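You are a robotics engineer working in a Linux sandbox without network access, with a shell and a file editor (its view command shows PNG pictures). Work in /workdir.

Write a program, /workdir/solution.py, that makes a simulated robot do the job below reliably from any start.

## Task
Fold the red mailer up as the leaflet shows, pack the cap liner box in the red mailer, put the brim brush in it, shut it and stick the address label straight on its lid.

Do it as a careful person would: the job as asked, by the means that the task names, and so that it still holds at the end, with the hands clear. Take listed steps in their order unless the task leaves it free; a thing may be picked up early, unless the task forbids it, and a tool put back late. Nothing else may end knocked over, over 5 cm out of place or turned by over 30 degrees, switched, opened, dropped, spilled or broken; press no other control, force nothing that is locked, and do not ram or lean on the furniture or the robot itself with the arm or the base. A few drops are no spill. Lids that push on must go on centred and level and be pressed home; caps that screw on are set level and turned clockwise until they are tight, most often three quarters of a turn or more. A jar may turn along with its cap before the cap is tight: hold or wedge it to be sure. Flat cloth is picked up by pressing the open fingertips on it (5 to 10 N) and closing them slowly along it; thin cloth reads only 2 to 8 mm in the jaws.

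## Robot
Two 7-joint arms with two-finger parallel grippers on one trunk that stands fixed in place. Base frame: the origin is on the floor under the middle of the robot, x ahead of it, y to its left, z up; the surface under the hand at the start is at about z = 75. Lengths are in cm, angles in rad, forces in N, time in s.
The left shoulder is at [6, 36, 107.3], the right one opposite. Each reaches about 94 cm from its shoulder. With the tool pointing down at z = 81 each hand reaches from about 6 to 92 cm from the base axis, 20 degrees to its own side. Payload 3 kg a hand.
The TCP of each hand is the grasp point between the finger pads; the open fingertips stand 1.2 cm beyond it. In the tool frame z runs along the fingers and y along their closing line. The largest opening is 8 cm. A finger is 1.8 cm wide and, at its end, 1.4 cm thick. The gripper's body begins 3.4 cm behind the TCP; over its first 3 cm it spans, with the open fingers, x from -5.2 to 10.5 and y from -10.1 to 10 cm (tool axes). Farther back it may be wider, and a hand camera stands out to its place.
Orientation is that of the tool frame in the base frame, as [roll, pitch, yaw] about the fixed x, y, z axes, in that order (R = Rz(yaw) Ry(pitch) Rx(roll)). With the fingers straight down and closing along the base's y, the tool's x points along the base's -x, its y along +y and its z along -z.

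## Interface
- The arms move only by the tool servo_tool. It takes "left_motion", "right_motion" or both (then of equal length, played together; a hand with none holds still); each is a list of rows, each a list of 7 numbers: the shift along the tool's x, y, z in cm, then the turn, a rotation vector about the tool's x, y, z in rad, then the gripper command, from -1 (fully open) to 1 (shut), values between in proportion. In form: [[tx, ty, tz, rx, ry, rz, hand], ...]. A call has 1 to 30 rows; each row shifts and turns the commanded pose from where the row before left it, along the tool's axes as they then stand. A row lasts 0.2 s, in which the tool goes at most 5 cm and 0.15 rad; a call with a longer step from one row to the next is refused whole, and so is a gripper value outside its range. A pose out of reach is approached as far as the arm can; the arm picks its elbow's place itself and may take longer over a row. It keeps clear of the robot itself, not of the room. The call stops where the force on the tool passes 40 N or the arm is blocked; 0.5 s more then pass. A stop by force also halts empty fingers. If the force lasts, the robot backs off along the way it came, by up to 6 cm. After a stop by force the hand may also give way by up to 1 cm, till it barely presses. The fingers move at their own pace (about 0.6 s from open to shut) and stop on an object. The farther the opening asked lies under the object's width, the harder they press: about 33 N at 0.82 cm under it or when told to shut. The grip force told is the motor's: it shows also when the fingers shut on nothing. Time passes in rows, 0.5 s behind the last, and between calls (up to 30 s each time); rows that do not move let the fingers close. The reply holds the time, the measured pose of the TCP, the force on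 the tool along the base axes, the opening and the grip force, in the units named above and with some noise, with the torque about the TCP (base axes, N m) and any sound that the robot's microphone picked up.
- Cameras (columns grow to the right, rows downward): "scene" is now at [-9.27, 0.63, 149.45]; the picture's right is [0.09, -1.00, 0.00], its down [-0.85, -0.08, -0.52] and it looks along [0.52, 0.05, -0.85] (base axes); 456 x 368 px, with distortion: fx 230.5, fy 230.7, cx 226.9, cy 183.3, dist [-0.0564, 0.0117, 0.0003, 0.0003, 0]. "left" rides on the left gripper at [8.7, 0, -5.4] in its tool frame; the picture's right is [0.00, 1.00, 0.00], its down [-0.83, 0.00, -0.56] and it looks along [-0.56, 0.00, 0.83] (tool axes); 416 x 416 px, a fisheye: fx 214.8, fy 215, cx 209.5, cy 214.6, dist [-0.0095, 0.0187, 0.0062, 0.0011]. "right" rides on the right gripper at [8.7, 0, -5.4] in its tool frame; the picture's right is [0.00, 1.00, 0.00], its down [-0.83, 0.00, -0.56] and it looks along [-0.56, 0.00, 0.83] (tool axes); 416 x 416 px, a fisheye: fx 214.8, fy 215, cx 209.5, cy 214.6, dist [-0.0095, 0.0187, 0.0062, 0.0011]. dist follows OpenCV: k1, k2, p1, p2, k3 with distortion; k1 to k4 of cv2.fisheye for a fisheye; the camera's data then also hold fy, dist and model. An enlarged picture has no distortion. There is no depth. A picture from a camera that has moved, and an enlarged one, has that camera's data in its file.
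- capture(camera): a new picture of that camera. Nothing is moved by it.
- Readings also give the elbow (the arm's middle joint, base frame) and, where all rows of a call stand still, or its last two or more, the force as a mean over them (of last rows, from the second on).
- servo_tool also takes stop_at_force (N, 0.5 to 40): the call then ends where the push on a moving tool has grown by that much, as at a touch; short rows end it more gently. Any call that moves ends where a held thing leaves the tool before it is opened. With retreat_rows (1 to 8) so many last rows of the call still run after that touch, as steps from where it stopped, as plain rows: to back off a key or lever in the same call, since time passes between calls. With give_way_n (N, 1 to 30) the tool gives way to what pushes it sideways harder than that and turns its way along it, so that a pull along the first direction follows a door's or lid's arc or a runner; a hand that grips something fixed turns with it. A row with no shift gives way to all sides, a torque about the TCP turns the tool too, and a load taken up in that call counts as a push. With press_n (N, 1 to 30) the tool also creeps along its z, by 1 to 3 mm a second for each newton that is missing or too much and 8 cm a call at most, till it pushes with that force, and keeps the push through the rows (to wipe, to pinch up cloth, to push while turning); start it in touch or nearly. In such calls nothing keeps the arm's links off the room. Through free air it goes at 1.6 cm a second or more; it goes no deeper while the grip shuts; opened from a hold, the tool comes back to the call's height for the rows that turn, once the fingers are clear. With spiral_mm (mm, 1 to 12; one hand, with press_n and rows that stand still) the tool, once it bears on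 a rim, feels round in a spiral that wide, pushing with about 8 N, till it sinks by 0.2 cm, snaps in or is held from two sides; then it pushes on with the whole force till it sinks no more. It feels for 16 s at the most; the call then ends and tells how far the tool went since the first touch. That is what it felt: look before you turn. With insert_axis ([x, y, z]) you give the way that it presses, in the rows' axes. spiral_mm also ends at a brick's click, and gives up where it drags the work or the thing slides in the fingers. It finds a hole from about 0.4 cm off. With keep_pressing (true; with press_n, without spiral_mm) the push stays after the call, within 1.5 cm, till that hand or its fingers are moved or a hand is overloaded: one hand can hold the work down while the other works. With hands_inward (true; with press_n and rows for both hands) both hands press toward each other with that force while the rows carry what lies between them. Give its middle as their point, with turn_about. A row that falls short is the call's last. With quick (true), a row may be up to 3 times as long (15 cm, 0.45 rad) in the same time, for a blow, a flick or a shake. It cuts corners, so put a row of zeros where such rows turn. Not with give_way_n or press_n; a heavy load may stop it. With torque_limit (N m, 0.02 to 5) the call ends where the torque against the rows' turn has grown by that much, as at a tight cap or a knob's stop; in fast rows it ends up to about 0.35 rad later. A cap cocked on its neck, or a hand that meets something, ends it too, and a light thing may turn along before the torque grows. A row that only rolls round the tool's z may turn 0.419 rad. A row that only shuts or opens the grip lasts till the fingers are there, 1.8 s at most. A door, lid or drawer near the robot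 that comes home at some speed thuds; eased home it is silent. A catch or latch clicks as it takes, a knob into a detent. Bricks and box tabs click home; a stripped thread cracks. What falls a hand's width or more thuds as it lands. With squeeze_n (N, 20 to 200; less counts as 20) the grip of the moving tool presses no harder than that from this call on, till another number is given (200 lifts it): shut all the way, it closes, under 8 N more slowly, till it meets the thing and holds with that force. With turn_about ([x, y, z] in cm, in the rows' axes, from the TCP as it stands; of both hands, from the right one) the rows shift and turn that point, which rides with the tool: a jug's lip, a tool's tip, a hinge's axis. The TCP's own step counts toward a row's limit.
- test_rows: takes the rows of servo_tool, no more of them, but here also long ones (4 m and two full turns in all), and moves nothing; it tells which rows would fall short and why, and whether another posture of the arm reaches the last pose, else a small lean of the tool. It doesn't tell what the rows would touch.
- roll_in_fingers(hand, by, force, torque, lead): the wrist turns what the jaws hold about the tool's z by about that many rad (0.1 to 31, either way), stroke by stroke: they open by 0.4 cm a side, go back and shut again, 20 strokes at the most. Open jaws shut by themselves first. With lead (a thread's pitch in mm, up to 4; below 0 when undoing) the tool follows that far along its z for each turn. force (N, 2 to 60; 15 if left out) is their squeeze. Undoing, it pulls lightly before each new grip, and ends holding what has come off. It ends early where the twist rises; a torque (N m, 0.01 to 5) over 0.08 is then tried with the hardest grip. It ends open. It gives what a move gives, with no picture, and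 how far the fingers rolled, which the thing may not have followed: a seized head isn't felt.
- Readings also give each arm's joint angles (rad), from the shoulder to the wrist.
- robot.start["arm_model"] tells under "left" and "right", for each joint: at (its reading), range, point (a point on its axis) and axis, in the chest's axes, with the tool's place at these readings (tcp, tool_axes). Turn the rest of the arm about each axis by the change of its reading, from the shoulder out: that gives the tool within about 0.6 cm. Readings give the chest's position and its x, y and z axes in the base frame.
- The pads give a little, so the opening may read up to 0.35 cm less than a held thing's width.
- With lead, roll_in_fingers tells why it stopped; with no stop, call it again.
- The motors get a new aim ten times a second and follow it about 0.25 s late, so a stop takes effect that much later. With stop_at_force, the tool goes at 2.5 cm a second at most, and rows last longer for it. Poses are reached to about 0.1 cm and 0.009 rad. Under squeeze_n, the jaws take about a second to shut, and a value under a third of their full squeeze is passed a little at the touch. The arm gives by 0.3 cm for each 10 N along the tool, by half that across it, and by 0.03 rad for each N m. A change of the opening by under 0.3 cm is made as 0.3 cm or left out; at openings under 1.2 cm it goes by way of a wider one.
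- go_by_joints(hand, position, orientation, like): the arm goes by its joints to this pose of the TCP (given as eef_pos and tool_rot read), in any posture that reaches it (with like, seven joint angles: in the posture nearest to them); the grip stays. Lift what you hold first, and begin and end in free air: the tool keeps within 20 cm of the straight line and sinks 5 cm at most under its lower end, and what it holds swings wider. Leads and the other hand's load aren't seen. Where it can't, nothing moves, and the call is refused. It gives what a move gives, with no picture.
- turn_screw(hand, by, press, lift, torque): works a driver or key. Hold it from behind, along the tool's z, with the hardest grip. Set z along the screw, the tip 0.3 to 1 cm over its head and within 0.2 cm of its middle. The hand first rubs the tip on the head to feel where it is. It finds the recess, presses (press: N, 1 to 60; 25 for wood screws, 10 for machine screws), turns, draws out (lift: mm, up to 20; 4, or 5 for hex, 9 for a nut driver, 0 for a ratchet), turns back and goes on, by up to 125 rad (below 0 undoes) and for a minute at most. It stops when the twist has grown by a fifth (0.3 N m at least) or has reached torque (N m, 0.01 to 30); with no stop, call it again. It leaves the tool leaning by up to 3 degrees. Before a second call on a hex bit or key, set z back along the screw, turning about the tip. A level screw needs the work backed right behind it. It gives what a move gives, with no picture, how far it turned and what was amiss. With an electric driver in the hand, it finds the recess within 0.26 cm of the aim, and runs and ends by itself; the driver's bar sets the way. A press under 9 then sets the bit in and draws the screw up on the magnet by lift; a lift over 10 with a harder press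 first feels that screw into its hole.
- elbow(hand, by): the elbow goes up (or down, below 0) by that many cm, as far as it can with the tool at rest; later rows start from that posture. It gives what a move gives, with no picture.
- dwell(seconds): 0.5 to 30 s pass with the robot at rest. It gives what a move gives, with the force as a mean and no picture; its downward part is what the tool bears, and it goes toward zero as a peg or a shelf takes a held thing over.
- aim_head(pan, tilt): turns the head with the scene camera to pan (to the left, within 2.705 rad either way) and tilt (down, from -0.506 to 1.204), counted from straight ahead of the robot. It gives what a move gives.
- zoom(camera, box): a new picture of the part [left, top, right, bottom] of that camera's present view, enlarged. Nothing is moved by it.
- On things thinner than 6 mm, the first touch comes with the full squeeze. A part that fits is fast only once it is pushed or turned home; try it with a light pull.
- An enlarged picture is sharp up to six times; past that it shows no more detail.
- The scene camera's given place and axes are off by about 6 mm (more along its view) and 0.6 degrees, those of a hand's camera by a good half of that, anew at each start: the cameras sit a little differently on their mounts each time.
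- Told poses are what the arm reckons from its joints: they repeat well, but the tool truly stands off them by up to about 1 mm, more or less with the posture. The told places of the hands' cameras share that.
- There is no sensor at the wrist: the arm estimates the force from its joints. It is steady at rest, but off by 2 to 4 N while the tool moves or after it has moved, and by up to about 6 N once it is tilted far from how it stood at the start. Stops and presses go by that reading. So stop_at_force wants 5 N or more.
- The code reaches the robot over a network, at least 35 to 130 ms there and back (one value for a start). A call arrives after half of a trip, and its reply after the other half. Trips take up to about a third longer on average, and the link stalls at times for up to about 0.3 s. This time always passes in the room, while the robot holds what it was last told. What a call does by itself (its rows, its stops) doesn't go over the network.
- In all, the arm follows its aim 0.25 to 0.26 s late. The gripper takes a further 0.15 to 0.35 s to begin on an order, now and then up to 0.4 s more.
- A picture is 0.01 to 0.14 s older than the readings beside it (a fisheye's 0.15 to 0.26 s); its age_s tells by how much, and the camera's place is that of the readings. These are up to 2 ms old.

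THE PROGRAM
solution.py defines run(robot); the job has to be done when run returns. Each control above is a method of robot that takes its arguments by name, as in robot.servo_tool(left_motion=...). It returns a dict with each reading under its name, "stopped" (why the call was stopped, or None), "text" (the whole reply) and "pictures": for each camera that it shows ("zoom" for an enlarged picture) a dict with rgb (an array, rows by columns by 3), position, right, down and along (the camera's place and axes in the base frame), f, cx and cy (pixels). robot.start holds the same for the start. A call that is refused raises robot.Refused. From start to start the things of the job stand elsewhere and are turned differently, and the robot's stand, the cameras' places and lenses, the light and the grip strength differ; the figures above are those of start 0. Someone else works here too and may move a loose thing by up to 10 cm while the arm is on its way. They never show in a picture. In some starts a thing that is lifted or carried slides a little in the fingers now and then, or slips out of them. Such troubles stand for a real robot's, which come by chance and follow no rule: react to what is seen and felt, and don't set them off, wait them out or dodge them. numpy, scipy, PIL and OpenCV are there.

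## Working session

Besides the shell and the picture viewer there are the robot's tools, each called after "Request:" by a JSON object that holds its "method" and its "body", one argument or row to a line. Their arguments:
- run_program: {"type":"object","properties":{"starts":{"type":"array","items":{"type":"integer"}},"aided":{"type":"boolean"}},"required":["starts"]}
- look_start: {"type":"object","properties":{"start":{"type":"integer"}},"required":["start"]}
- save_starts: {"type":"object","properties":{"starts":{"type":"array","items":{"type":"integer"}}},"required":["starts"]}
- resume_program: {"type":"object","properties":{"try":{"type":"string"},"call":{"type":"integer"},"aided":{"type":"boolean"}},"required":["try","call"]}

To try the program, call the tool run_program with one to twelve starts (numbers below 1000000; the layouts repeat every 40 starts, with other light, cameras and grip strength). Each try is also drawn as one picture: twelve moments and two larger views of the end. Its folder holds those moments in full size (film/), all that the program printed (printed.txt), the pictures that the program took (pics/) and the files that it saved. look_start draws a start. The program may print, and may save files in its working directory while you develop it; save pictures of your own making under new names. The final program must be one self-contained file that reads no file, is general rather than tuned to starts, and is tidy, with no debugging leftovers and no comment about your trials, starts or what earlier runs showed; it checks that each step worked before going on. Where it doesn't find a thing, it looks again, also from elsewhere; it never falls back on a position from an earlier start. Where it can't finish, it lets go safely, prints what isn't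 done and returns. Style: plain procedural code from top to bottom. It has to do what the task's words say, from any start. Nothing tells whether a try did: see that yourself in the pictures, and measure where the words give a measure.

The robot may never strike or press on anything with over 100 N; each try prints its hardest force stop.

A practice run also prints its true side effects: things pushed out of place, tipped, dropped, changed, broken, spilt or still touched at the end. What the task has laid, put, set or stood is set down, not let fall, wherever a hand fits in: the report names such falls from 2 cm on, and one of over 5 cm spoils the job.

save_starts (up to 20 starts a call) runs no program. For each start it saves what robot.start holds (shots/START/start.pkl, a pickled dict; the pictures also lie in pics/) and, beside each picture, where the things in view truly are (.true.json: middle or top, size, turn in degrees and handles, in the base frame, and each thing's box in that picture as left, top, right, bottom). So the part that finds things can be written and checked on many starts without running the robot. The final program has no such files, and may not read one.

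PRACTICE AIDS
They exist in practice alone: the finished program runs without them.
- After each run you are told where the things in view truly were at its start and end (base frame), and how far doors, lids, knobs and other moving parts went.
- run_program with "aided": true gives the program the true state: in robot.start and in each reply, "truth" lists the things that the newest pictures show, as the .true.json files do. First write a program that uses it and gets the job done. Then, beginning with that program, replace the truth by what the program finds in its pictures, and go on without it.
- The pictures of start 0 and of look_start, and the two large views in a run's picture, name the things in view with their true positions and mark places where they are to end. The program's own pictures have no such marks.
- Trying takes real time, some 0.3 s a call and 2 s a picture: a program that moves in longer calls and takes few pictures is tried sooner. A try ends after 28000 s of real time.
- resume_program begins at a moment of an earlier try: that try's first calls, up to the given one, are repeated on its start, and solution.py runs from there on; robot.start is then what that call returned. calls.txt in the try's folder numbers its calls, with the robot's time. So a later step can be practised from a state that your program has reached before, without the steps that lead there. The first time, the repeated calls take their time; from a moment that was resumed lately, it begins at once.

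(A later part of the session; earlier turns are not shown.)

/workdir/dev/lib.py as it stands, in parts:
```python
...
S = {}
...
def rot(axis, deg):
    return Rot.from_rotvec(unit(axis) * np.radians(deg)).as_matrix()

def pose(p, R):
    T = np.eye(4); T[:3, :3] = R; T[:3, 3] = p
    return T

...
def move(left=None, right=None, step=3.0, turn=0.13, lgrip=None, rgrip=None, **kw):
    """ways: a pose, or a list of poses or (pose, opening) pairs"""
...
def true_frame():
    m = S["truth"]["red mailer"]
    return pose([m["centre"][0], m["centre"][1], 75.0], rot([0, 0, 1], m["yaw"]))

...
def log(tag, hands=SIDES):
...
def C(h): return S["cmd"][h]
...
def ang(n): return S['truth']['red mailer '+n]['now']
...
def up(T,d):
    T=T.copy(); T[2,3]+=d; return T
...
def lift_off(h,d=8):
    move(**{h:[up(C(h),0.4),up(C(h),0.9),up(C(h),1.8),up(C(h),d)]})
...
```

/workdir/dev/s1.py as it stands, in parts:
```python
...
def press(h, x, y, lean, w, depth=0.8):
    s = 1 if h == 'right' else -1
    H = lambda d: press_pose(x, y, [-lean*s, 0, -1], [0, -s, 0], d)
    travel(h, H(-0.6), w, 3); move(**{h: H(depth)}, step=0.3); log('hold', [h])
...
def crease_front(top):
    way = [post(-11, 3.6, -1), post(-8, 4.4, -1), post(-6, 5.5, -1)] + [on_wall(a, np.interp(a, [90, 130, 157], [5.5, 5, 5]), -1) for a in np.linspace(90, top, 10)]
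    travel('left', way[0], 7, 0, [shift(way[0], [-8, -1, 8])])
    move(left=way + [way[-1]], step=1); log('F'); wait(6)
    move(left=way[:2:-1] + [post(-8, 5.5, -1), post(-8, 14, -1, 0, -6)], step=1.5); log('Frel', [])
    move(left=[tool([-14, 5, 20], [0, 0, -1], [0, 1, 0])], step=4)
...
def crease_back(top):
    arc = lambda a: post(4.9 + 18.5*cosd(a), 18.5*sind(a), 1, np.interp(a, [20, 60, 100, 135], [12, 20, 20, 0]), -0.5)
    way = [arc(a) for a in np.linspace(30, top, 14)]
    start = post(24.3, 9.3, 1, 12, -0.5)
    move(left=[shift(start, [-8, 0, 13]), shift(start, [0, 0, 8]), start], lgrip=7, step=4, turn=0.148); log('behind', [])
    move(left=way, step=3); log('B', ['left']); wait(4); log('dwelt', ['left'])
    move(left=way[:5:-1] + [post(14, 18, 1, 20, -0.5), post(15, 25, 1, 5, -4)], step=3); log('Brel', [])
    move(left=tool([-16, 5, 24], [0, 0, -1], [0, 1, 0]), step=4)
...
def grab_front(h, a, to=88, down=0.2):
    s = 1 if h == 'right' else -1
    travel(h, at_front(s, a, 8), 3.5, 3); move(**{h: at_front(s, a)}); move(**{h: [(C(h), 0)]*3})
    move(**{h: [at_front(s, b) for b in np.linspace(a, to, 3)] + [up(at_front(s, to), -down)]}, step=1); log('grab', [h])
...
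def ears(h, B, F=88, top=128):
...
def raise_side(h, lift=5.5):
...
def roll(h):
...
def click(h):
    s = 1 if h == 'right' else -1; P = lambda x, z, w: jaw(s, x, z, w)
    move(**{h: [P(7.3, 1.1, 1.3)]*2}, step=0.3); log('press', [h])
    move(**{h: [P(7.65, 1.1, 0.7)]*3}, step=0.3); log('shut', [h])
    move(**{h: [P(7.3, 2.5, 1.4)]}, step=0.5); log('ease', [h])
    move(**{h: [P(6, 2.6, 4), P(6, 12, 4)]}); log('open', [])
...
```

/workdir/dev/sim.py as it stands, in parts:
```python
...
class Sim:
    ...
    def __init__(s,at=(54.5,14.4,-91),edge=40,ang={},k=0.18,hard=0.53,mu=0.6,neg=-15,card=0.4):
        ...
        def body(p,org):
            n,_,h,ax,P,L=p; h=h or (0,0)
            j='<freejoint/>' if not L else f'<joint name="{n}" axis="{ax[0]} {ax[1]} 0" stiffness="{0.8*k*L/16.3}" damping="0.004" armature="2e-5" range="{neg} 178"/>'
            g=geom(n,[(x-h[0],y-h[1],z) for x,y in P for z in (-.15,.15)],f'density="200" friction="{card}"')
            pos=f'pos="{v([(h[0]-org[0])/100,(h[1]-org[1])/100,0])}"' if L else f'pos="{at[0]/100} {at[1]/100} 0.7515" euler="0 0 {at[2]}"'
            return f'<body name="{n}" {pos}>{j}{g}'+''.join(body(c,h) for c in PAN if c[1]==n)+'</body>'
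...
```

```bash
cd /workdir; ls; ls dev; cat dev/lib.py; cat dev/s1.py
```

```text
__pycache__
dev
last
m.png
pics
runs
shots
shots.jpg
solution.py
start0
dr
dry.py
e1.py
e2.py
e3.py
e4.py
e5.py
e6.py
e7.py
e8.py
e9.py
geo.py
lay0.png
lay1.png
lib.py
mk
ortho.png
reach.py
s1.py
sim.py
survey.py
t1.py
t2.py
t3.py
ts
v1.py
v2.py
v3.py
import time
import cv2
import numpy as np
from scipy.spatial.transform import Rotation as Rot
from PIL import Image

S = {}
class Halt(Exception): pass
SIDES = ("left", "right")

def unit(v):
    v = np.asarray(v, float)
    return v / np.linalg.norm(v)

def rot(axis, deg):
    return Rot.from_rotvec(unit(axis) * np.radians(deg)).as_matrix()

def pose(p, R):
    T = np.eye(4); T[:3, :3] = R; T[:3, 3] = p
    return T

def axes(z, y):
    z = unit(z); y = np.asarray(y, float); y = unit(y - z * (y @ z))
    return np.column_stack([np.cross(y, z), y, z])

def note(r):
    S["last"] = r
    for line in r.get("text", "").split("\n"):
        if "click" in line or "thud" in line or "crack" in line: say("  >>", line[:100])
    for h in SIDES:
        if h + "_eef_pos" in r:
            S[h] = pose(r[h + "_eef_pos"], Rot.from_euler("xyz", r[h + "_tool_rot"]).as_matrix())
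    for t in r.get("truth", []) or []:
        S.setdefault("truth", {})[t["name"]] = t
    return r

def begin(robot):
    S["robot"] = robot
    note(robot.start)
    S["cmd"] = {h: S[h].copy() for h in SIDES}
    S["grip"] = {h: float(np.clip(1 - robot.start[h + "_width"] / 4, -1, 1)) if robot.start[h + "_gripper_force"] < 10 else 1.0 for h in SIDES}

def between(A, B, s):
    w = Rot.from_matrix(A[:3, :3].T @ B[:3, :3]).as_rotvec()
    return pose(A[:3, 3] + s * (B[:3, 3] - A[:3, 3]), A[:3, :3] @ Rot.from_rotvec(w * s).as_matrix())

def gap(A, B):
    return np.linalg.norm(A[:3, 3] - B[:3, 3]), Rot.from_matrix(A[:3, :3].T @ B[:3, :3]).magnitude()

def row(A, B, g):
    D = np.linalg.inv(A) @ B
    return [*map(float, D[:3, 3]), *map(float, Rot.from_matrix(D[:3, :3]).as_rotvec()), float(g)]

def move(left=None, right=None, step=3.0, turn=0.13, lgrip=None, rgrip=None, **kw):
    """ways: a pose, or a list of poses or (pose, opening) pairs"""
    ways = {}
    for h, w, g in (("left", left, lgrip), ("right", right, rgrip)):
        if g is not None:
            S["grip"][h] = 1 - g / 4
            if w is None: w = S["cmd"][h]
        if w is not None:
            w = w if isinstance(w, list) else [w]
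            ways[h] = []; g = S["grip"][h]
            for p in w:
                if isinstance(p, tuple): p, g = p[0], 1 - p[1] / 4
                ways[h].append((p, g))
    n = max(len(w) for w in ways.values())
    at = {h: (S['cmd'][h], S['grip'][h]) for h in ways}
    track = {h: [] for h in ways}
    for i in range(n):
        to = {h: w[min(i, len(w) - 1)] for h, w in ways.items()}
        k = max(max(int(np.ceil(max(gap(at[h][0], to[h][0])[0] / step, gap(at[h][0], to[h][0])[1] / turn) - 1e-6)) for h in ways), 1)
        for h in ways:
            track[h] += [(between(at[h][0], to[h][0], (j + 1) / k), at[h][1] + (to[h][1] - at[h][1]) * (j + 1) / k) for j in range(k)]
        at = to
    total = len(next(iter(track.values())))
    for i in range(0, total, 30):
        args = {}
        for h in ways:
            seq = [(S['cmd'][h], 0)] + track[h][i:i + 30]
            S['cmd'][h], S['grip'][h] = seq[-1]
            args[h + "_motion"] = [row(a[0], b[0], np.clip(b[1], -1, 1)) for a, b in zip(seq, seq[1:])]
        r = note(S["robot"].servo_tool(**args, **kw))
        for h in ways:
            odd = [k for k in r if k.startswith(h + " hand")]
            for k in odd: say("  !!", k, r[k][:90])
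            e, a = gap(S[h], S["cmd"][h]); f = np.linalg.norm(r[h + "_wrist_force"])
            drift = e > 0.14 + 0.033 * f or a > 0.02 + 0.004 * f
            if drift and not r["stopped"]: say(f"  drift {h} {fmt(S[h][:3,3]-S['cmd'][h][:3,3])} {a:.3f} f{f:.0f} t={r['time']}")
            if r["stopped"] or odd or drift or "press_n" in kw or "give_way_n" in kw:
                S["cmd"][h] = S[h].copy()
        if r["stopped"]:
            say("  stopped:", r["stopped"][:75])
            if "stop_at_force" not in kw and not S.get("goon") and "held thing" not in r["stopped"]: log("STOP"); raise Halt
            break
    return r

def jump(h, T, like=None):
    kw = {} if like is None else {"like": list(map(float, like))}
    r = note(S["robot"].go_by_joints(hand=h, position=T[:3, 3].tolist(), orientation=Rot.from_matrix(T[:3, :3]).as_euler("xyz").tolist(), **kw))
    S["cmd"][h] = T.copy()
    return r

def snap(cam, box=None):
    if box is None:
        return note(S["robot"].capture(camera=cam))["pictures"][cam]
    return note(S["robot"].zoom(camera=cam, box=[int(b) for b in box]))["pictures"]["zoom"]

def project(pic, P):
    P = np.asarray(P, float) - np.asarray(pic["position"])
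    x, y, z = P @ np.asarray(pic["right"]), P @ np.asarray(pic["down"]), P @ np.asarray(pic["along"])
    if pic.get("model") == "fisheye":
        r = np.hypot(x, y) + 1e-9
        t = np.arctan2(r, z); k = pic["dist"]
        d = t * (1 + k[0] * t**2 + k[1] * t**4 + k[2] * t**6 + k[3] * t**8)
        u, v = d * x / r, d * y / r
    else:
        z = np.maximum(z, 1e-3)
        u, v = x / z, y / z
        if "dist" in pic:
            k1, k2, p1, p2, k3 = pic["dist"]
            q = np.minimum(u * u + v * v, 4)
            s = 1 + k1 * q + k2 * q * q + k3 * q**3
            u, v = u * s + 2 * p1 * u * v + p2 * (q + 2 * u * u), v * s + p1 * (q + 2 * v * v) + 2 * p2 * u * v
    return np.stack([pic["f"] * u + pic["cx"], pic.get("fy", pic["f"]) * v + pic["cy"]], -1)

def flat(pic, F, x0, x1, y0, y1, res, z=0.0):
    X, Y = np.meshgrid(np.arange(x0, x1, res), np.arange(y1, y0, -res))
    P = np.stack([X, Y, np.full_like(X, z)], -1) @ F[:3, :3].T + F[:3, 3]
    uv = project(pic, P).astype(np.float32)
    return cv2.remap(np.ascontiguousarray(pic["rgb"]), uv[..., 0], uv[..., 1], cv2.INTER_LINEAR)

def zoom_at(cam, pic, P, half):
    u, v = project(pic, P)
    H, W = pic["rgb"].shape[:2]
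    u = np.clip(u, half, W - half); v = np.clip(v, half, H - half)
    return snap(cam, [u - half, v - half, u + half, v + half])

def true_frame():
    m = S["truth"]["red mailer"]
    return pose([m["centre"][0], m["centre"][1], 75.0], rot([0, 0, 1], m["yaw"]))

DOWN = axes([0, 0, -1], [0, 1, 0])
def save(name, im):
    Image.fromarray(np.ascontiguousarray(im)).save(name)
def fmt(v, n=2):
    return np.round(np.asarray(v, float), n).tolist()

SHORT = {"front wall":"F","back wall":"B","lid":"lid","tuck flap":"tuck","left lid wing":"Lw","right lid wing":"Rw",
 "left front ear":"LFe","right front ear":"RFe","left back ear":"LBe","right back ear":"RBe","left outer wall":"Lo","left wall top":"Lt",
 "left inner wall":"Li","right outer wall":"Ro","right wall top":"Rt","right inner wall":"Ri"}
def angles():
    t = {x["name"]: x for x in S["last"].get("truth", []) or []}
    s = " ".join(f"{v}={t['red mailer '+k]['now']:.0f}" for k, v in SHORT.items() if "red mailer " + k in t and abs(t['red mailer '+k]['now'])>=0.5)
    m = t.get("red mailer")
    return (f"@{m['centre']} {m['yaw']} t{m.get('tilt')} " if m else "") + s
def log(tag, hands=SIDES):
    r = S["last"]; Fi = np.linalg.inv(S["F"])
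    s = f"[{tag}] t={r.get('time')} "
    for h in hands:
        if h + "_eef_pos" in r:
            tip = Fi @ S[h] @ [0, 0, 1.2, 1]
            s += f"{h[0].upper()} tip{fmt(tip[:3])} f{fmt(Fi[:3,:3] @ r[h + '_wrist_force'],1)} w{r[h+'_width']} "+(f"q{fmt(r[h+'_joint angles'],1)} " if S.get('q') and h+'_joint angles' in r else '')
    for k in r:
        if "reach" in k or "sound" in k or "heard" in k: s += f" <{k}: {r[k]}>"
    say(s + angles())
FILM = []
def shot(tag, P=(0, 3, 3), half=32, cam="scene"):
    if cam == "scene" and "scenepic" in S: pic = S["scenepic"]
    else:
        pic = snap(cam)
        if cam == "scene": S["scenepic"] = pic
    z = zoom_at(cam, pic, (S["F"] @ [*P, 1])[:3], half) if half else pic
    im = cv2.resize(np.ascontiguousarray(z["rgb"]), (456, 373))
    im = np.clip(im * (110 / np.median(im)), 0, 255).astype(np.uint8)
    cv2.putText(im, tag, (4, 16), 0, 0.55, (255, 255, 0), 1, cv2.LINE_AA)
    FILM.append(im)
    say(f"   shot {tag}: {angles()}")
    n = min(4, len(FILM)); ims = FILM + [np.zeros_like(im)] * (-len(FILM) % n)
    save("shots.jpg", np.vstack([np.hstack(ims[i:i + n]) for i in range(0, len(ims), n)]))
def tool(tip, z, y):
    """tool pose from the fingertips' place and the tool axes in the mailer's frame"""
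    R = axes(z, y)
    return S["F"] @ pose(np.asarray(tip, float) - 1.2 * R[:, 2], R)

def say(*a):
    with open("log.txt", "a") as f: print(*a, file=f)
def hold(h, n=8):
    r = move(**{h: [S["cmd"][h]] * 6}, press_n=n, keep_pressing=True)
    return r
def C(h): return S["cmd"][h]
def low(R):
    """how far the shut fingers' lowest corner lies below the middle of their tips (R: tool axes, z up)"""
    return 0.75 * abs(R[2, 0]) + 1.35 * abs(R[2, 1])
def ang(n): return S['truth']['red mailer '+n]['now']
def press_pose(x,y,z,ya,depth,w=0):
    R=axes(z,ya); l=0.75*abs(R[2,0])+(w/2+1.35)*abs(R[2,1])
    return tool([x,y,0.3+l-depth],z,ya)
def sind(a): return np.sin(np.radians(a))
def cosd(a): return np.cos(np.radians(a))
def up(T,d):
    T=T.copy(); T[2,3]+=d; return T
def along(T,d):
    T=T.copy(); T[:3,3]+=d*T[:3,2]; return T
def shift(T,v):
    T=T.copy(); T[:3,3]+=S['F'][:3,:3]@np.array(v,float); return T
def lift_off(h,d=8):
    move(**{h:[up(C(h),0.4),up(C(h),0.9),up(C(h),1.8),up(C(h),d)]})
def drag_to(h,x,y):
    F0=true_frame(); F1=pose([x,y,75],rot([0,0,1],-90))
    S['F']=F0; P=lambda d: press_pose(0,3,[0,0,-1],[-1,0,0],d)
    move(**{h:[P(-8),P(-0.7)]}); move(**{h:[P(0.2)]},step=0.3); move(**{h:[C(h)]*2},press_n=15); log('drag0',[h])
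    T=C(h).copy(); S['F']=F1; G=P(0); G[2,3]=T[2,3]; move(**{h:G},step=0.6,turn=0.05,press_n=15); log('drag1',[h])
    lift_off(h)
def W(a,r,x,off=0,t=None):  # tool along a front wall at angle a, tips r from the hinge; camera to the right
    t=90-a if t is None else t
    zz=np.array([0,sind(t),-cosd(t)]); u=np.array([0,cosd(t),sind(t)])
    return tool(np.array([x,-4.9-r*cosd(a),0.15+r*sind(a)])+off*u,zz,-u)
def crease(a0,top,r,x):
    def Q(a,t,w): return W(a,r,x,0,t),w
    way=[(W(a,r,x),0) for a in np.linspace(a0,125,8)]
    for s in np.linspace(0,1,8)[1:]:
        a=125+(top-125)*s; t=-35+30*s; g=a-90+t
        w=0.5+(6.1-r)*sind(g)+1.0*s
        T=shift(W(a,r,x,w/2,t),0.15*np.array([0,-sind(a),-cosd(a)]))
        way.append((T,w))
    move(right=way+[way[-1]]*5,step=1); log(f'crease{top}',['right'])
    out=[(shift(W(a,r+(top-a)*0.03,x,w/2+0.5,-5),0.15*np.array([0,-sind(a),-cosd(a)])),w+1) for a in np.linspace(top,top-50,6)]
    move(right=out+[up(out[-1][0],5)],step=0.7); log('rel',['right'])
def repinch(r,x):
    S['F']=true_frame(); a=ang('front wall')
    move(right=[W(a,8.5,x),W(a,r,x)],rgrip=3); move(right=[C('right')]*2,rgrip=0); log('pinch',['right'])
    return a

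def run(robot):
    begin(robot)
    try: main()
    except Halt: pass

def travel(h, T, w, lift=6, via=()):
    """over to T by way of a height, turning with the camera outward"""
    A = C(h); z = max(A[2, 3], T[2, 3]) + lift
    way = [up(A, z - A[2, 3]), *via]
    if gap(A, T)[1] > 1.9:
        s = 1 if h == 'left' else -1
        way.append(pose([*((A[:2, 3] + T[:2, 3]) / 2), z], axes([0, 0, -1], [s, 0, 0])))
    move(**{h: [(p, w) for p in way + [up(T, z - T[2, 3]), T]]}, step=4.5, turn=0.148)
def press(h, x, y, lean, w, depth=0.8):
    s = 1 if h == 'right' else -1
    H = lambda d: press_pose(x, y, [-lean*s, 0, -1], [0, -s, 0], d)
    travel(h, H(-0.6), w, 3); move(**{h: H(depth)}, step=0.3); log('hold', [h])
def front():
    S['F']=true_frame()
    def at(a):
        w=np.interp(a,[0,30,60],[5.6,3.6,1.6])
        return along(W(a,6.1,5.5,w/2-0.15,30),np.interp(a,[30,60],[2.0,2.5])),w
    out=shift(at(0)[0],[0,-2.5,0])
    press('left', -6, 4.3, 0.3, 8, 0.7)
    move(right=[up(out,8),out],rgrip=5.6); move(right=[out,at(-3)])
    move(right=[at(b) for b in range(0,66,5)],step=1)
    move(right=[(W(62,3.6,5.5),1.6)]); move(right=[W(62,3.6,5.5)]*2,rgrip=0); log('pinch', ['right'])
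def pitched(T, p):
    H = S['F'] @ pose([0, 4.9, 0.15], np.eye(3))
    return H @ pose([0, 0, 0], rot([1, 0, 0], -p)) @ np.linalg.inv(H) @ T
def lean(T, t):
    """turned about the closing axis through the fingertips, wrist going toward the camera's side"""
    return T @ pose([0, 0, 1.2], rot([0, 1, 0], -t)) @ pose([0, 0, -1.2], np.eye(3))
def swing(top):
    lift_off('left', 2.5); press('left', -10, 16.2, 0.36, 1.5, 0.65)
    P = lambda p: pitched(W(max(62 - p, 20), 3.6, 5.5), p)
    way = [P(p) for p in np.linspace(0, top, 13)]
    move(right=way + [way[-1]], step=1.5); log('swing')
    move(right=[P(p) for p in np.linspace(top, 0.55*top, 6)], step=1.5); log('swung', [])
    lift_off('left', 3); move(left=[shift(C('left'), [-5, 0, 16]), tool([-17, 18, 24], [0, 0, -1], [0, 1, 0])], step=4)
    move(right=[P(p) for p in np.linspace(0.55*top, 0, 7)], step=1.5); log('down', ['right'])
    move(right=[W(b, 3.6, 5.5) for b in np.linspace(62, 108, 6)], step=1.5); log('Ftop', ['right']); move(right=[W(b, 3.6, 5.5) for b in np.linspace(108, 60, 6)], step=1.5)
    move(right=[C('right')]*2, rgrip=3); move(right=along(C('right'), -5)); log('let go', [])
def post(y, z, cam, lean=0, x=1.5):
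    """long axis along X; (y,z) is the leading lower edge; cam=+1: camera to the rear, pushing to the front"""
    zz = np.array([0, -cam*sind(lean), -cosd(lean)]); xx = np.array([0, cam*cosd(lean), -sind(lean)])
    return tool(np.array([x, y, z]) + 0.85*xx, zz, np.cross(zz, xx))
def on_wall(a, r, s, lean=0):
    """s=-1 front, +1 back"""
    give = np.interp(a, [100, 140], [0, 0.15])
    return post(s*(4.9 + r*cosd(a) + 0.15*sind(a)), 0.15 + r*sind(a) - 0.15*cosd(a) - give, s, lean)
def crease_front(top):
    way = [post(-11, 3.6, -1), post(-8, 4.4, -1), post(-6, 5.5, -1)] + [on_wall(a, np.interp(a, [90, 130, 157], [5.5, 5, 5]), -1) for a in np.linspace(90, top, 10)]
    travel('left', way[0], 7, 0, [shift(way[0], [-8, -1, 8])])
    move(left=way + [way[-1]], step=1); log('F'); wait(6)
    move(left=way[:2:-1] + [post(-8, 5.5, -1), post(-8, 14, -1, 0, -6)], step=1.5); log('Frel', [])
    move(left=[tool([-14, 5, 20], [0, 0, -1], [0, 1, 0])], step=4)
def wait(t): note(S['robot'].dwell(seconds=t))
def crease_back(top):
    arc = lambda a: post(4.9 + 18.5*cosd(a), 18.5*sind(a), 1, np.interp(a, [20, 60, 100, 135], [12, 20, 20, 0]), -0.5)
    way = [arc(a) for a in np.linspace(30, top, 14)]
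    start = post(24.3, 9.3, 1, 12, -0.5)
    move(left=[shift(start, [-8, 0, 13]), shift(start, [0, 0, 8]), start], lgrip=7, step=4, turn=0.148); log('behind', [])
    move(left=way, step=3); log('B', ['left']); wait(4); log('dwelt', ['left'])
    move(left=way[:5:-1] + [post(14, 18, 1, 20, -0.5), post(15, 25, 1, 5, -4)], step=3); log('Brel', [])
    move(left=tool([-16, 5, 24], [0, 0, -1], [0, 1, 0]), step=4)
def at_front(s, a, r=4.1):
    t = 90 - a; T = tool([5*s, -4.9 - r*cosd(a), 0.15 + r*sind(a)], [0, sind(t), -cosd(t)], [0, -s*cosd(t), -s*sind(t)])
    return lean(T, 25)
def grab_front(h, a, to=88, down=0.2):
    s = 1 if h == 'right' else -1
    travel(h, at_front(s, a, 8), 3.5, 3); move(**{h: at_front(s, a)}); move(**{h: [(C(h), 0)]*3})
    move(**{h: [at_front(s, b) for b in np.linspace(a, to, 3)] + [up(at_front(s, to), -down)]}, step=1); log('grab', [h])
def let_go(h):
    move(**{h: [(C(h), 3)]}); move(**{h: along(C(h), -5)})
def finger(s, tip, t, az, w):
    """the inner finger's end at tip; tool leaning out to side s by t, turned toward the front by az, camera on the low side"""
    d = np.array([s*cosd(az), -sind(az), 0]); across = np.array([s*sind(az), cosd(az), 0])
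    return tool(tip + across*(w/2 + 0.7), -d*sind(t) - [0, 0, cosd(t)], [d[1], -d[0], 0]), w
def ears(h, B, F=88, top=128):
    s = 1 if h == 'right' else -1
    def at(a, e, r, z, W):   # e=+1 back ear, -1 front ear
        g = np.interp(a, [0, 90], [1.1, 1.15])
        return rot([1, 0, 0], e*(W - 90)) @ [s*(8 + r*cosd(a) + g*sind(a)), e*(g*cosd(a) - r*sind(a)), z] + [0, e*4.9, 0.15]
    A = np.linspace(-12, top, 11); I = lambda a, v: np.interp(a, [-12, 5, 20, 35, 50, 70, 100, 130], v)
    way = [finger(s, at(a, -1, 3.3, 3.2, F), 5, 90, 4) for a in A]
    travel(h, shift(way[0][0], [2*s, 0, 0]), 4, 4)
    move(**{h: way}, step=1.5); log('front ear', [h]); wait(3)
    move(**{h: [way[-2], way[-3], way[-4], shift(way[-5][0], [3*s, 0, 1])]}, step=1.5); log('rel', [])
    way = [finger(s, at(a, 1, I(a, [3.8, 3.8, 3.8, 3.7, 3.5, 3.3, 3.3, 3.3]), I(a, [4, 4, 4, 4, 3.9, 3.7, 3.4, 3.2]), B), I(a, [40, 39, 36, 33, 29, 25, 22, 20]), I(a, [33, 50, 62, 75, 85, 90, 90, 90]), 8) for a in A]
    move(**{h: [(shift(way[0][0], [3.5*s, -5, 1.5]), 8), shift(way[0][0], [3.5*s, 0, 0.5])]}, step=3)
    move(**{h: way[:5]}, step=1.5); log('ear45', [h])
    move(**{h: way[5:]}, step=1.5); log('back ear', [h]); wait(3)
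    move(**{h: [way[-2], way[-3], way[-4], shift(way[-5][0], [4*s, -1, 1])]}, step=1.5); log('rel', [])
def jaw(s, x, z, w, t=0, y=-1.2, f=1):
    """closing along X, camera to the front, leaning out by t; (x, z): the pad's end of the inner (f=1) or outer (f=-1) finger"""
    u = np.array([s*cosd(t), 0, -sind(t)])
    return tool(np.array([s*x, y, z]) + f*u*w/2, [-s*sind(t), 0, -cosd(t)], -s*u), w
def raise_side(h, lift=5.5):
    s = 1 if h == 'right' else -1; o = 'right' if h == 'left' else 'left'
    P = lambda x, z, t=40, w=8: jaw(s, x, z, w, t, -1.2, -1)
    travel(h, P(23, 4)[0], 8, 4); held = C(o).copy()
    move(**{h: [P(23, 1.25)], o: up(held, lift)}, step=1.2); log('lifted')
    move(**{h: [P(19.9, 1.25)]}, step=1.5); move(**{o: held}, step=1); log('under', [h])
    def Q(a):
        t = np.interp(a, [45, 88], [40, 8]); c = np.interp(a, [12, 45, 70], [1.5, 1.5, 2.2])
        return P(8.32 + 12.75*cosd(a) - c*sind(t), 0.15 + 12.75*sind(a) - c*cosd(t), t, np.interp(a, [45, 88], [8, 4]))
    move(**{h: [Q(a) for a in np.linspace(12, 44, 5)] + [Q(a) for a in np.linspace(52, 84, 5)]}, step=2); log('raised', [h])
def hold_side(h):
    s = 1 if h == 'right' else -1
    move(**{h: [jaw(s, 9.3, 10.6, 3, 0, -1.2, -1)]}); move(**{h: [jaw(s, 9.2, 10.6, 0, 0, -1.2, -1)]*3}); log('held', [h])
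def grab_tuck(h):
    s = 1 if h == 'right' else -1; P = lambda y, z, w, t=0: (tool([3.5*s, y, z], [0, sind(t), -cosd(t)], [0, -s*cosd(t), -s*sind(t)]), w)
    move(**{h: [(shift(C(h), [8*s, 0, 14]), 8), P(10, 24, 8), P(10, 17.5, 8), P(5.5, 18.3, 3), P(4.2, 18.4, 1)]}, step=3); move(**{h: [P(4.2, 18.4, 0, 4)]*3}); move(**{h: up(C(h), -0.1)}); log('tuck', [h])
def roll(h):
    s = 1 if h == 'right' else -1; P = lambda x, z, t=0: jaw(s, x, z, 8, t)
    move(**{h: [jaw(s, 10, 10.6, 3, 5, f=-1), jaw(s, 12, 10.5, 5, 15, f=-1), jaw(s, 16, 11.5, 5, 10, f=-1), jaw(s, 21.5, 11.5, 8, 10)]}, step=2.5); log('rest', [])
    move(**{h: [P(21.5, 6.5, 15), P(18, 7, 15), P(15, 8.3, 10), P(12, 9, 5), P(9, 9.3), P(7, 9.0)]}, step=1.5); log('up', [h])
    move(**{h: [P(5.5, 8.2), P(4.8, 6.5)]}, step=1); log('over', [h])
    P = lambda x, z, w: jaw(s, x, z, w)
    move(**{h: [P(4.6, 5, 7), P(5, 3.6, 5)]}, step=0.7); log('down', [h])
    move(**{h: [P(6, 2.9, 3), P(7, 2.6, 1.7), P(7.3, 2.4, 1.3)]}, step=0.3); log('close', [h])
    move(**{h: [P(7.3, 1.7, 1.3)]}, step=0.3); log('palm', [h])
def click(h):
    s = 1 if h == 'right' else -1; P = lambda x, z, w: jaw(s, x, z, w)
    move(**{h: [P(7.3, 1.1, 1.3)]*2}, step=0.3); log('press', [h])
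    move(**{h: [P(7.65, 1.1, 0.7)]*3}, step=0.3); log('shut', [h])
    move(**{h: [P(7.3, 2.5, 1.4)]}, step=0.5); log('ease', [h])
    move(**{h: [P(6, 2.6, 4), P(6, 12, 4)]}); log('open', [])
def part1():
    front(); swing(104)
def part2():
    S['F'] = true_frame(); press('right', 14.5, 0, 0.36, 7, 0.75); crease_front(139); crease_back(145); lift_off('right', 3)
def part3():
    S['F'] = true_frame(); grab_front('right', ang('front wall')); S['F'] = true_frame(); ears('left', ang('back wall'))
def part4():
    raise_side('left'); hold_side('left'); let_go('right'); log('free', []); grab_tuck('right'); roll('left')
    move(right=[(C('right'), 4)]); move(right=[up(C('right'), 5), shift(C('right'), [8, -10, 2])]); log('untucked', [])
    grab_front('right', 80, 91, 0); click('left')
def drag_to(h,x,y,d=0.7):
    F0=true_frame(); F1=pose([x,y,75],rot([0,0,1],-90))
    S['F']=F0; P=lambda d: press_pose(0,3,[0,0,-1],[-1,0,0],d)
    move(**{h:[P(-8),P(-0.7)]}); move(**{h:[P(d)]},step=0.3); log('drag0',[h])
    S['F']=F1; move(**{h:P(d)},step=0.8,turn=0.05); log('drag1',[h])
    lift_off(h,3)
def drag_to(h,x,y,d=0.7):
    for i in range(5):
        F0=true_frame(); F1=pose([x,y,75],rot([0,0,1],-90))
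        if gap(F0,F1)[0]<0.7 and gap(F0,F1)[1]<0.05: break
        S['F']=F0; P=lambda d: press_pose(0,2,[0,0,-1],[0,1,0],d)
        move(**{h:[P(-5),P(-0.7)]}); move(**{h:[P(d)]},step=0.3)
        S['F']=F1; S['goon']=1; r=move(**{h:P(d)},step=0.8,turn=0.05); log('drag',[h]); S['goon']=0
        if r['stopped']: say(r['text'][:600])
        lift_off(h,3)
```

```bash
cd /workdir/dev; cat >> s1.py <<'EOF'
def carry(h, x, y, yaw=-90):
    F1 = pose([x, y, 75], rot([0, 0, 1], yaw)); G = F1 @ np.linalg.inv(S['F']) @ C(h)
    move(**{h: [up(C(h), 0.8), up(G, 0.8), G]}, step=1.5); S['F'] = F1; log('carried', [h])
def part2():
    S['F'] = true_frame(); press('right', 17.5, 0, 0.36, 7, 0.75); crease_front(139); crease_back(145); lift_off('right', 3)
def part3():
    S['F'] = true_frame(); grab_front('right', ang('front wall'), 90); S['F'] = true_frame(); carry('right', 52, S['F'][1, 3]); S['F'] = true_frame(); ears('left', ang('back wall'), 90)
def part4():
    raise_side('left'); roll('left'); click('left')
EOF
./ts
```

```text
[hold] R tip[17.53, -0.0, 0.58] f[-2.9, 0.0, 27.2] @[47.5, 14.0, 75.2] -90 t0 F=53 B=43 lid=-1
[F] L tip[1.5, -2.14, 3.66] f[-0.1, -3.4, 8.7] w6.99 R tip[17.59, 0.03, 0.58] f[0.1, 1.8, 26.8] @[47.6, 13.9, 75.2] -90 t0 F=137 B=43 lid=-1 LFe=-2 RFe=-2 Rt=-1 Ri=1
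      L+:F=4 L-:F=6  near-0.1(1, 5)
[Frel] @[47.6, 13.9, 75.2] -90 t0 F=78 B=43 lid=-1
      L+:F=4 L-:F=6 
[behind] @[47.5, 13.9, 75.2] -90 t0 F=78 B=43 lid=-1 Rt=-1 Ri=1
[B] L tip[-0.5, -9.4, 10.65] f[-0.2, 0.0, 1.4] @[47.5, 13.9, 75.1] -90 t0 F=78 B=133 lid=18 tuck=4 Rt=-1 Ri=1
      L+:tuck=0 L-:tuck=1  near0.2(1, 5)
[dwelt] L tip[-0.5, -9.4, 10.65] f[0.0, -0.0, 1.6] @[47.5, 13.9, 75.2] -90 t0 F=78 B=133 lid=18 tuck=4
      L+:tuck=1 L-:tuck=1 
[Brel] @[47.5, 13.9, 75.2] -90 t0 F=78 B=75 lid=3 Rt=-1 Ri=1
      L+:tuck=0 L-:tuck=1  near0.2(1, 5)
[grab] R tip[5.02, -4.92, 4.25] f[-0.5, -0.8, 7.3] @[47.5, 14.0, 75.2] -90 t0 F=90 B=75 lid=3
[carried] R tip[5.12, -4.92, 4.25] f[-0.4, -0.9, 7.2] @[52.0, 14.0, 75.2] -90 t0 F=90 B=75 lid=3
[front ear] L tip[-9.62, -1.57, 3.39] f[-2.4, 1.3, 1.1] @[52.0, 13.9, 75.2] -90 t0 F=90 B=75 lid=3 LFe=137
      L-:LFe=6    
[rel] @[52.0, 13.9, 75.2] -90 t0 F=90 B=75 lid=3 LFe=78
      L-:LFe=4  
[ear45] L tip[-16.04, 5.01, 4.41] f[-2.2, 0.2, 1.0] @[52.0, 13.9, 75.2] -90 t0 F=90 B=83 lid=3 LFe=78 LBe=50
      L-:LBe=8   R.body:Rw=0
[back ear] L tip[-11.61, 2.51, 4.13] f[-2.1, -0.3, 1.1] @[52.0, 13.9, 75.2] -90 t0 F=90 B=77 lid=3 LFe=78 LBe=124
      L-:LBe=4   R.body:Rw=0 near-0.1(5, 5)
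[rel] @[52.0, 13.9, 75.2] -90 t0 F=90 B=75 lid=3 LFe=78 LBe=71
      L-:LBe=3   near0.5(5, 5)
[lifted] L tip[-19.94, -1.2, 3.82] f[0.0, -0.0, -0.0] w8.0 R tip[5.1, -4.9, 9.53] f[-0.0, 0.1, -0.6] @[51.6, 14.0, 78.4] -90 t24 F=66 B=72 lid=2 LFe=78 LBe=71 Lo=-1 Ro=-1
[under] L tip[-16.86, -1.2, 3.82] f[-0.9, -0.0, -0.2] @[52.0, 14.0, 75.3] -90 t1 F=90 B=75 lid=3 LFe=78 LBe=71 Lo=6 Lt=4 Li=3 Ro=1
      L+:Li=1 L+p:Li=3    
[raised] L tip[-7.12, -1.2, 11.11] f[-1.4, -0.1, 0.6] @[52.0, 14.0, 75.2] -90 t1 F=90 B=72 lid=3 LFe=89 LBe=85 Lo=78 Lt=9 Li=8 Ro=1
      L+:Li=2 L+p:Li=3    
[rest] @[52.0, 14.1, 75.2] -90 t1 F=90 B=75 lid=3 LFe=86 LBe=71 Lo=43 Ro=1
      L+:Li=2 L+p:Li=1  
[up] L tip[-11.05, -1.2, 9.05] f[-2.7, 0.0, 1.5] @[52.0, 14.0, 75.2] -90 t0 F=90 B=73 lid=3 LFe=90 LBe=93 Lo=90 Lt=34 Li=13
      L-:Li=4  
[over] L tip[-8.83, -1.2, 6.61] f[-1.6, -0.1, 3.5] @[52.0, 14.0, 75.2] -90 t0 F=90 B=74 lid=3 LFe=90 LBe=89 Lo=88 Lt=59 Li=36
      L-:Li=4   
[down] L tip[-7.47, -1.21, 3.71] f[1.2, -0.5, 3.5] @[51.9, 14.1, 75.2] -90 t0 F=90 B=74 lid=3 LFe=90 LBe=89 Lo=88 Lt=56 Li=82
      L-:Li=4   near1.3(1, 2)
[close] L tip[-7.53, -1.24, 2.9] f[20.4, -2.0, 16.2] @[51.9, 14.2, 75.2] -90 t0 F=90 B=74 lid=3 LFe=90 LBe=89 Lo=89 Lt=43 Li=114
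      L+:Lo=6 L+p:Lo=23 L-:Li=32 L-p:Li=10   near1.3(1, 2)
  stopped: force
[STOP] L tip[-7.6, -1.33, 2.84] f[16.6, -6.6, 37.6] w2.34 R tip[4.85, -4.95, 4.41] f[-14.1, -1.6, 14.5] @[51.9, 14.3, 75.2] -89 t0 F=90 B=75 lid=3 LFe=90 LBe=89 Lo=89 Lt=43 Li=115
      L+:Lo=1 L+p:Lo=26 L-:Li=36 L-p:Li=14    
```

```bash
cd /workdir/dev; python3 - <<'EOF'
s=open('sim.py').read()
s=s.replace('range="{neg} 178"/>\'','range="{neg} {110 if "inner" in n or "top" in n else 143 if n in ("front wall","back wall") else 178}" solreflimit="0.003 1" solimplimit="0.98 0.999 0.001"/>\'')
open('sim.py','w').write(s)
s=open('s1.py').read()
s=s.replace("crease_front(139); crease_back(145); lift_off('right', 3)\ndef part3():\n    S['F'] = true_frame(); grab_front('right', ang('front wall'), 90)","crease_front(139); crease_back(153); lift_off('right', 3)\ndef part3():\n    S['F'] = true_frame(); grab_front('right', ang('front wall'), 90)")
open('s1.py','w').write(s)
EOF
python3 --version; ./ts | tail -32
```

```text
Python 3.13.15
[Brel] @[47.5, 13.9, 75.2] -90 t0 F=78 B=76 lid=15 Rt=-1
      L+:tuck=1 L-:tuck=1  near0.3(1, 5)
[grab] R tip[5.02, -4.91, 4.26] f[-0.2, -0.6, 7.1] @[47.5, 14.0, 75.2] -90 t0 F=90 B=76 lid=15
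[carried] R tip[5.13, -4.92, 4.25] f[-0.2, -0.9, 7.2] @[52.0, 14.0, 75.2] -90 t0 F=90 B=76 lid=15
[front ear] L tip[-9.62, -1.57, 3.39] f[-2.5, 1.3, 1.2] @[52.0, 13.9, 75.2] -90 t0 F=90 B=76 lid=15 LFe=137
      L-:LFe=5    
[rel] @[52.0, 13.9, 75.2] -90 t0 F=90 B=76 lid=15 LFe=78
      L-:LFe=4  
[ear45] L tip[-16.05, 4.94, 4.41] f[-2.5, -0.2, 1.2] @[52.0, 13.9, 75.2] -90 t0 F=90 B=80 lid=15 LFe=78 LBe=53
      L-:LBe=4   R.body:lid=1
[back ear] L tip[-11.61, 2.45, 4.1] f[-2.1, -0.3, 1.1] @[52.0, 13.9, 75.2] -90 t0 F=90 B=77 lid=15 LFe=78 LBe=124
      L-:LBe=5   R.body:lid=1 near-0.1(5, 5)
[rel] @[52.0, 13.9, 75.2] -90 t0 F=90 B=76 lid=15 LFe=78 LBe=71
      L-:LBe=2   near0.6(5, 5)
[lifted] L tip[-19.94, -1.2, 3.82] f[0.0, -0.0, -0.0] w8.0 R tip[5.1, -4.9, 9.53] f[-0.0, -0.0, -0.6] @[51.6, 14.0, 78.5] -90 t24 F=66 B=73 lid=15 LFe=78 LBe=71 Lo=-1 Ro=-1
[under] L tip[-16.87, -1.2, 3.82] f[-1.5, 0.0, -0.1] @[52.0, 14.0, 75.3] -90 t1 F=90 B=76 lid=15 LFe=78 LBe=71 Lo=5 Lt=4 Li=3 Ro=1
      L+:Li=0 L+p:Li=2    
[raised] L tip[-7.12, -1.2, 11.11] f[-1.4, -0.0, 0.6] @[52.0, 14.0, 75.3] -90 t1 F=90 B=73 lid=15 LFe=89 LBe=85 Lo=78 Lt=9 Li=8 Ro=1
      L+:Li=2 L+p:Li=2    
[rest] @[52.0, 14.1, 75.3] -90 t1 F=90 B=76 lid=15 LFe=86 LBe=71 Lo=43 Ro=1
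      L+:Li=1 L+p:Li=1  
[up] L tip[-11.06, -1.2, 9.05] f[-2.8, -0.1, 1.6] @[52.0, 14.0, 75.2] -90 t1 F=90 B=74 lid=15 LFe=90 LBe=92 Lo=90 Lt=34 Li=13 Ro=1
      L-:Li=5   
[over] L tip[-8.83, -1.21, 6.61] f[-1.6, -0.5, 3.5] @[52.0, 14.0, 75.2] -90 t0 F=90 B=75 lid=15 LFe=90 LBe=90 Lo=88 Lt=60 Li=35
      L-:Li=5  
[down] L tip[-7.47, -1.2, 3.71] f[1.3, -0.0, 3.5] @[51.9, 14.1, 75.2] -90 t0 F=90 B=75 lid=15 LFe=90 LBe=89 Lo=88 Lt=57 Li=81
      L-:Li=4   near1.3(1, 2)
[close] L tip[-7.54, -1.24, 2.87] f[19.6, -2.2, 15.4] @[51.9, 14.3, 75.2] -90 t0 F=90 B=75 lid=15 LFe=90 LBe=89 Lo=89 Lt=46 Li=110
      L+:Lo=9 L+p:Lo=21 L-:Li=29 L-p:Li=9   near1.3(1, 2)
  stopped: force
[STOP] L tip[-7.6, -1.33, 2.79] f[17.3, -7.1, 36.1] w2.37 R tip[4.81, -4.98, 4.44] f[-16.1, -3.5, 16.3] @[51.9, 14.3, 75.2] -89 t0 F=90 B=76 lid=15 LFe=90 LBe=89 Lo=89 Lt=48 Li=110
      L+:Lo=5 L+p:Lo=26 L-:Li=34 L-p:Li=14    
```

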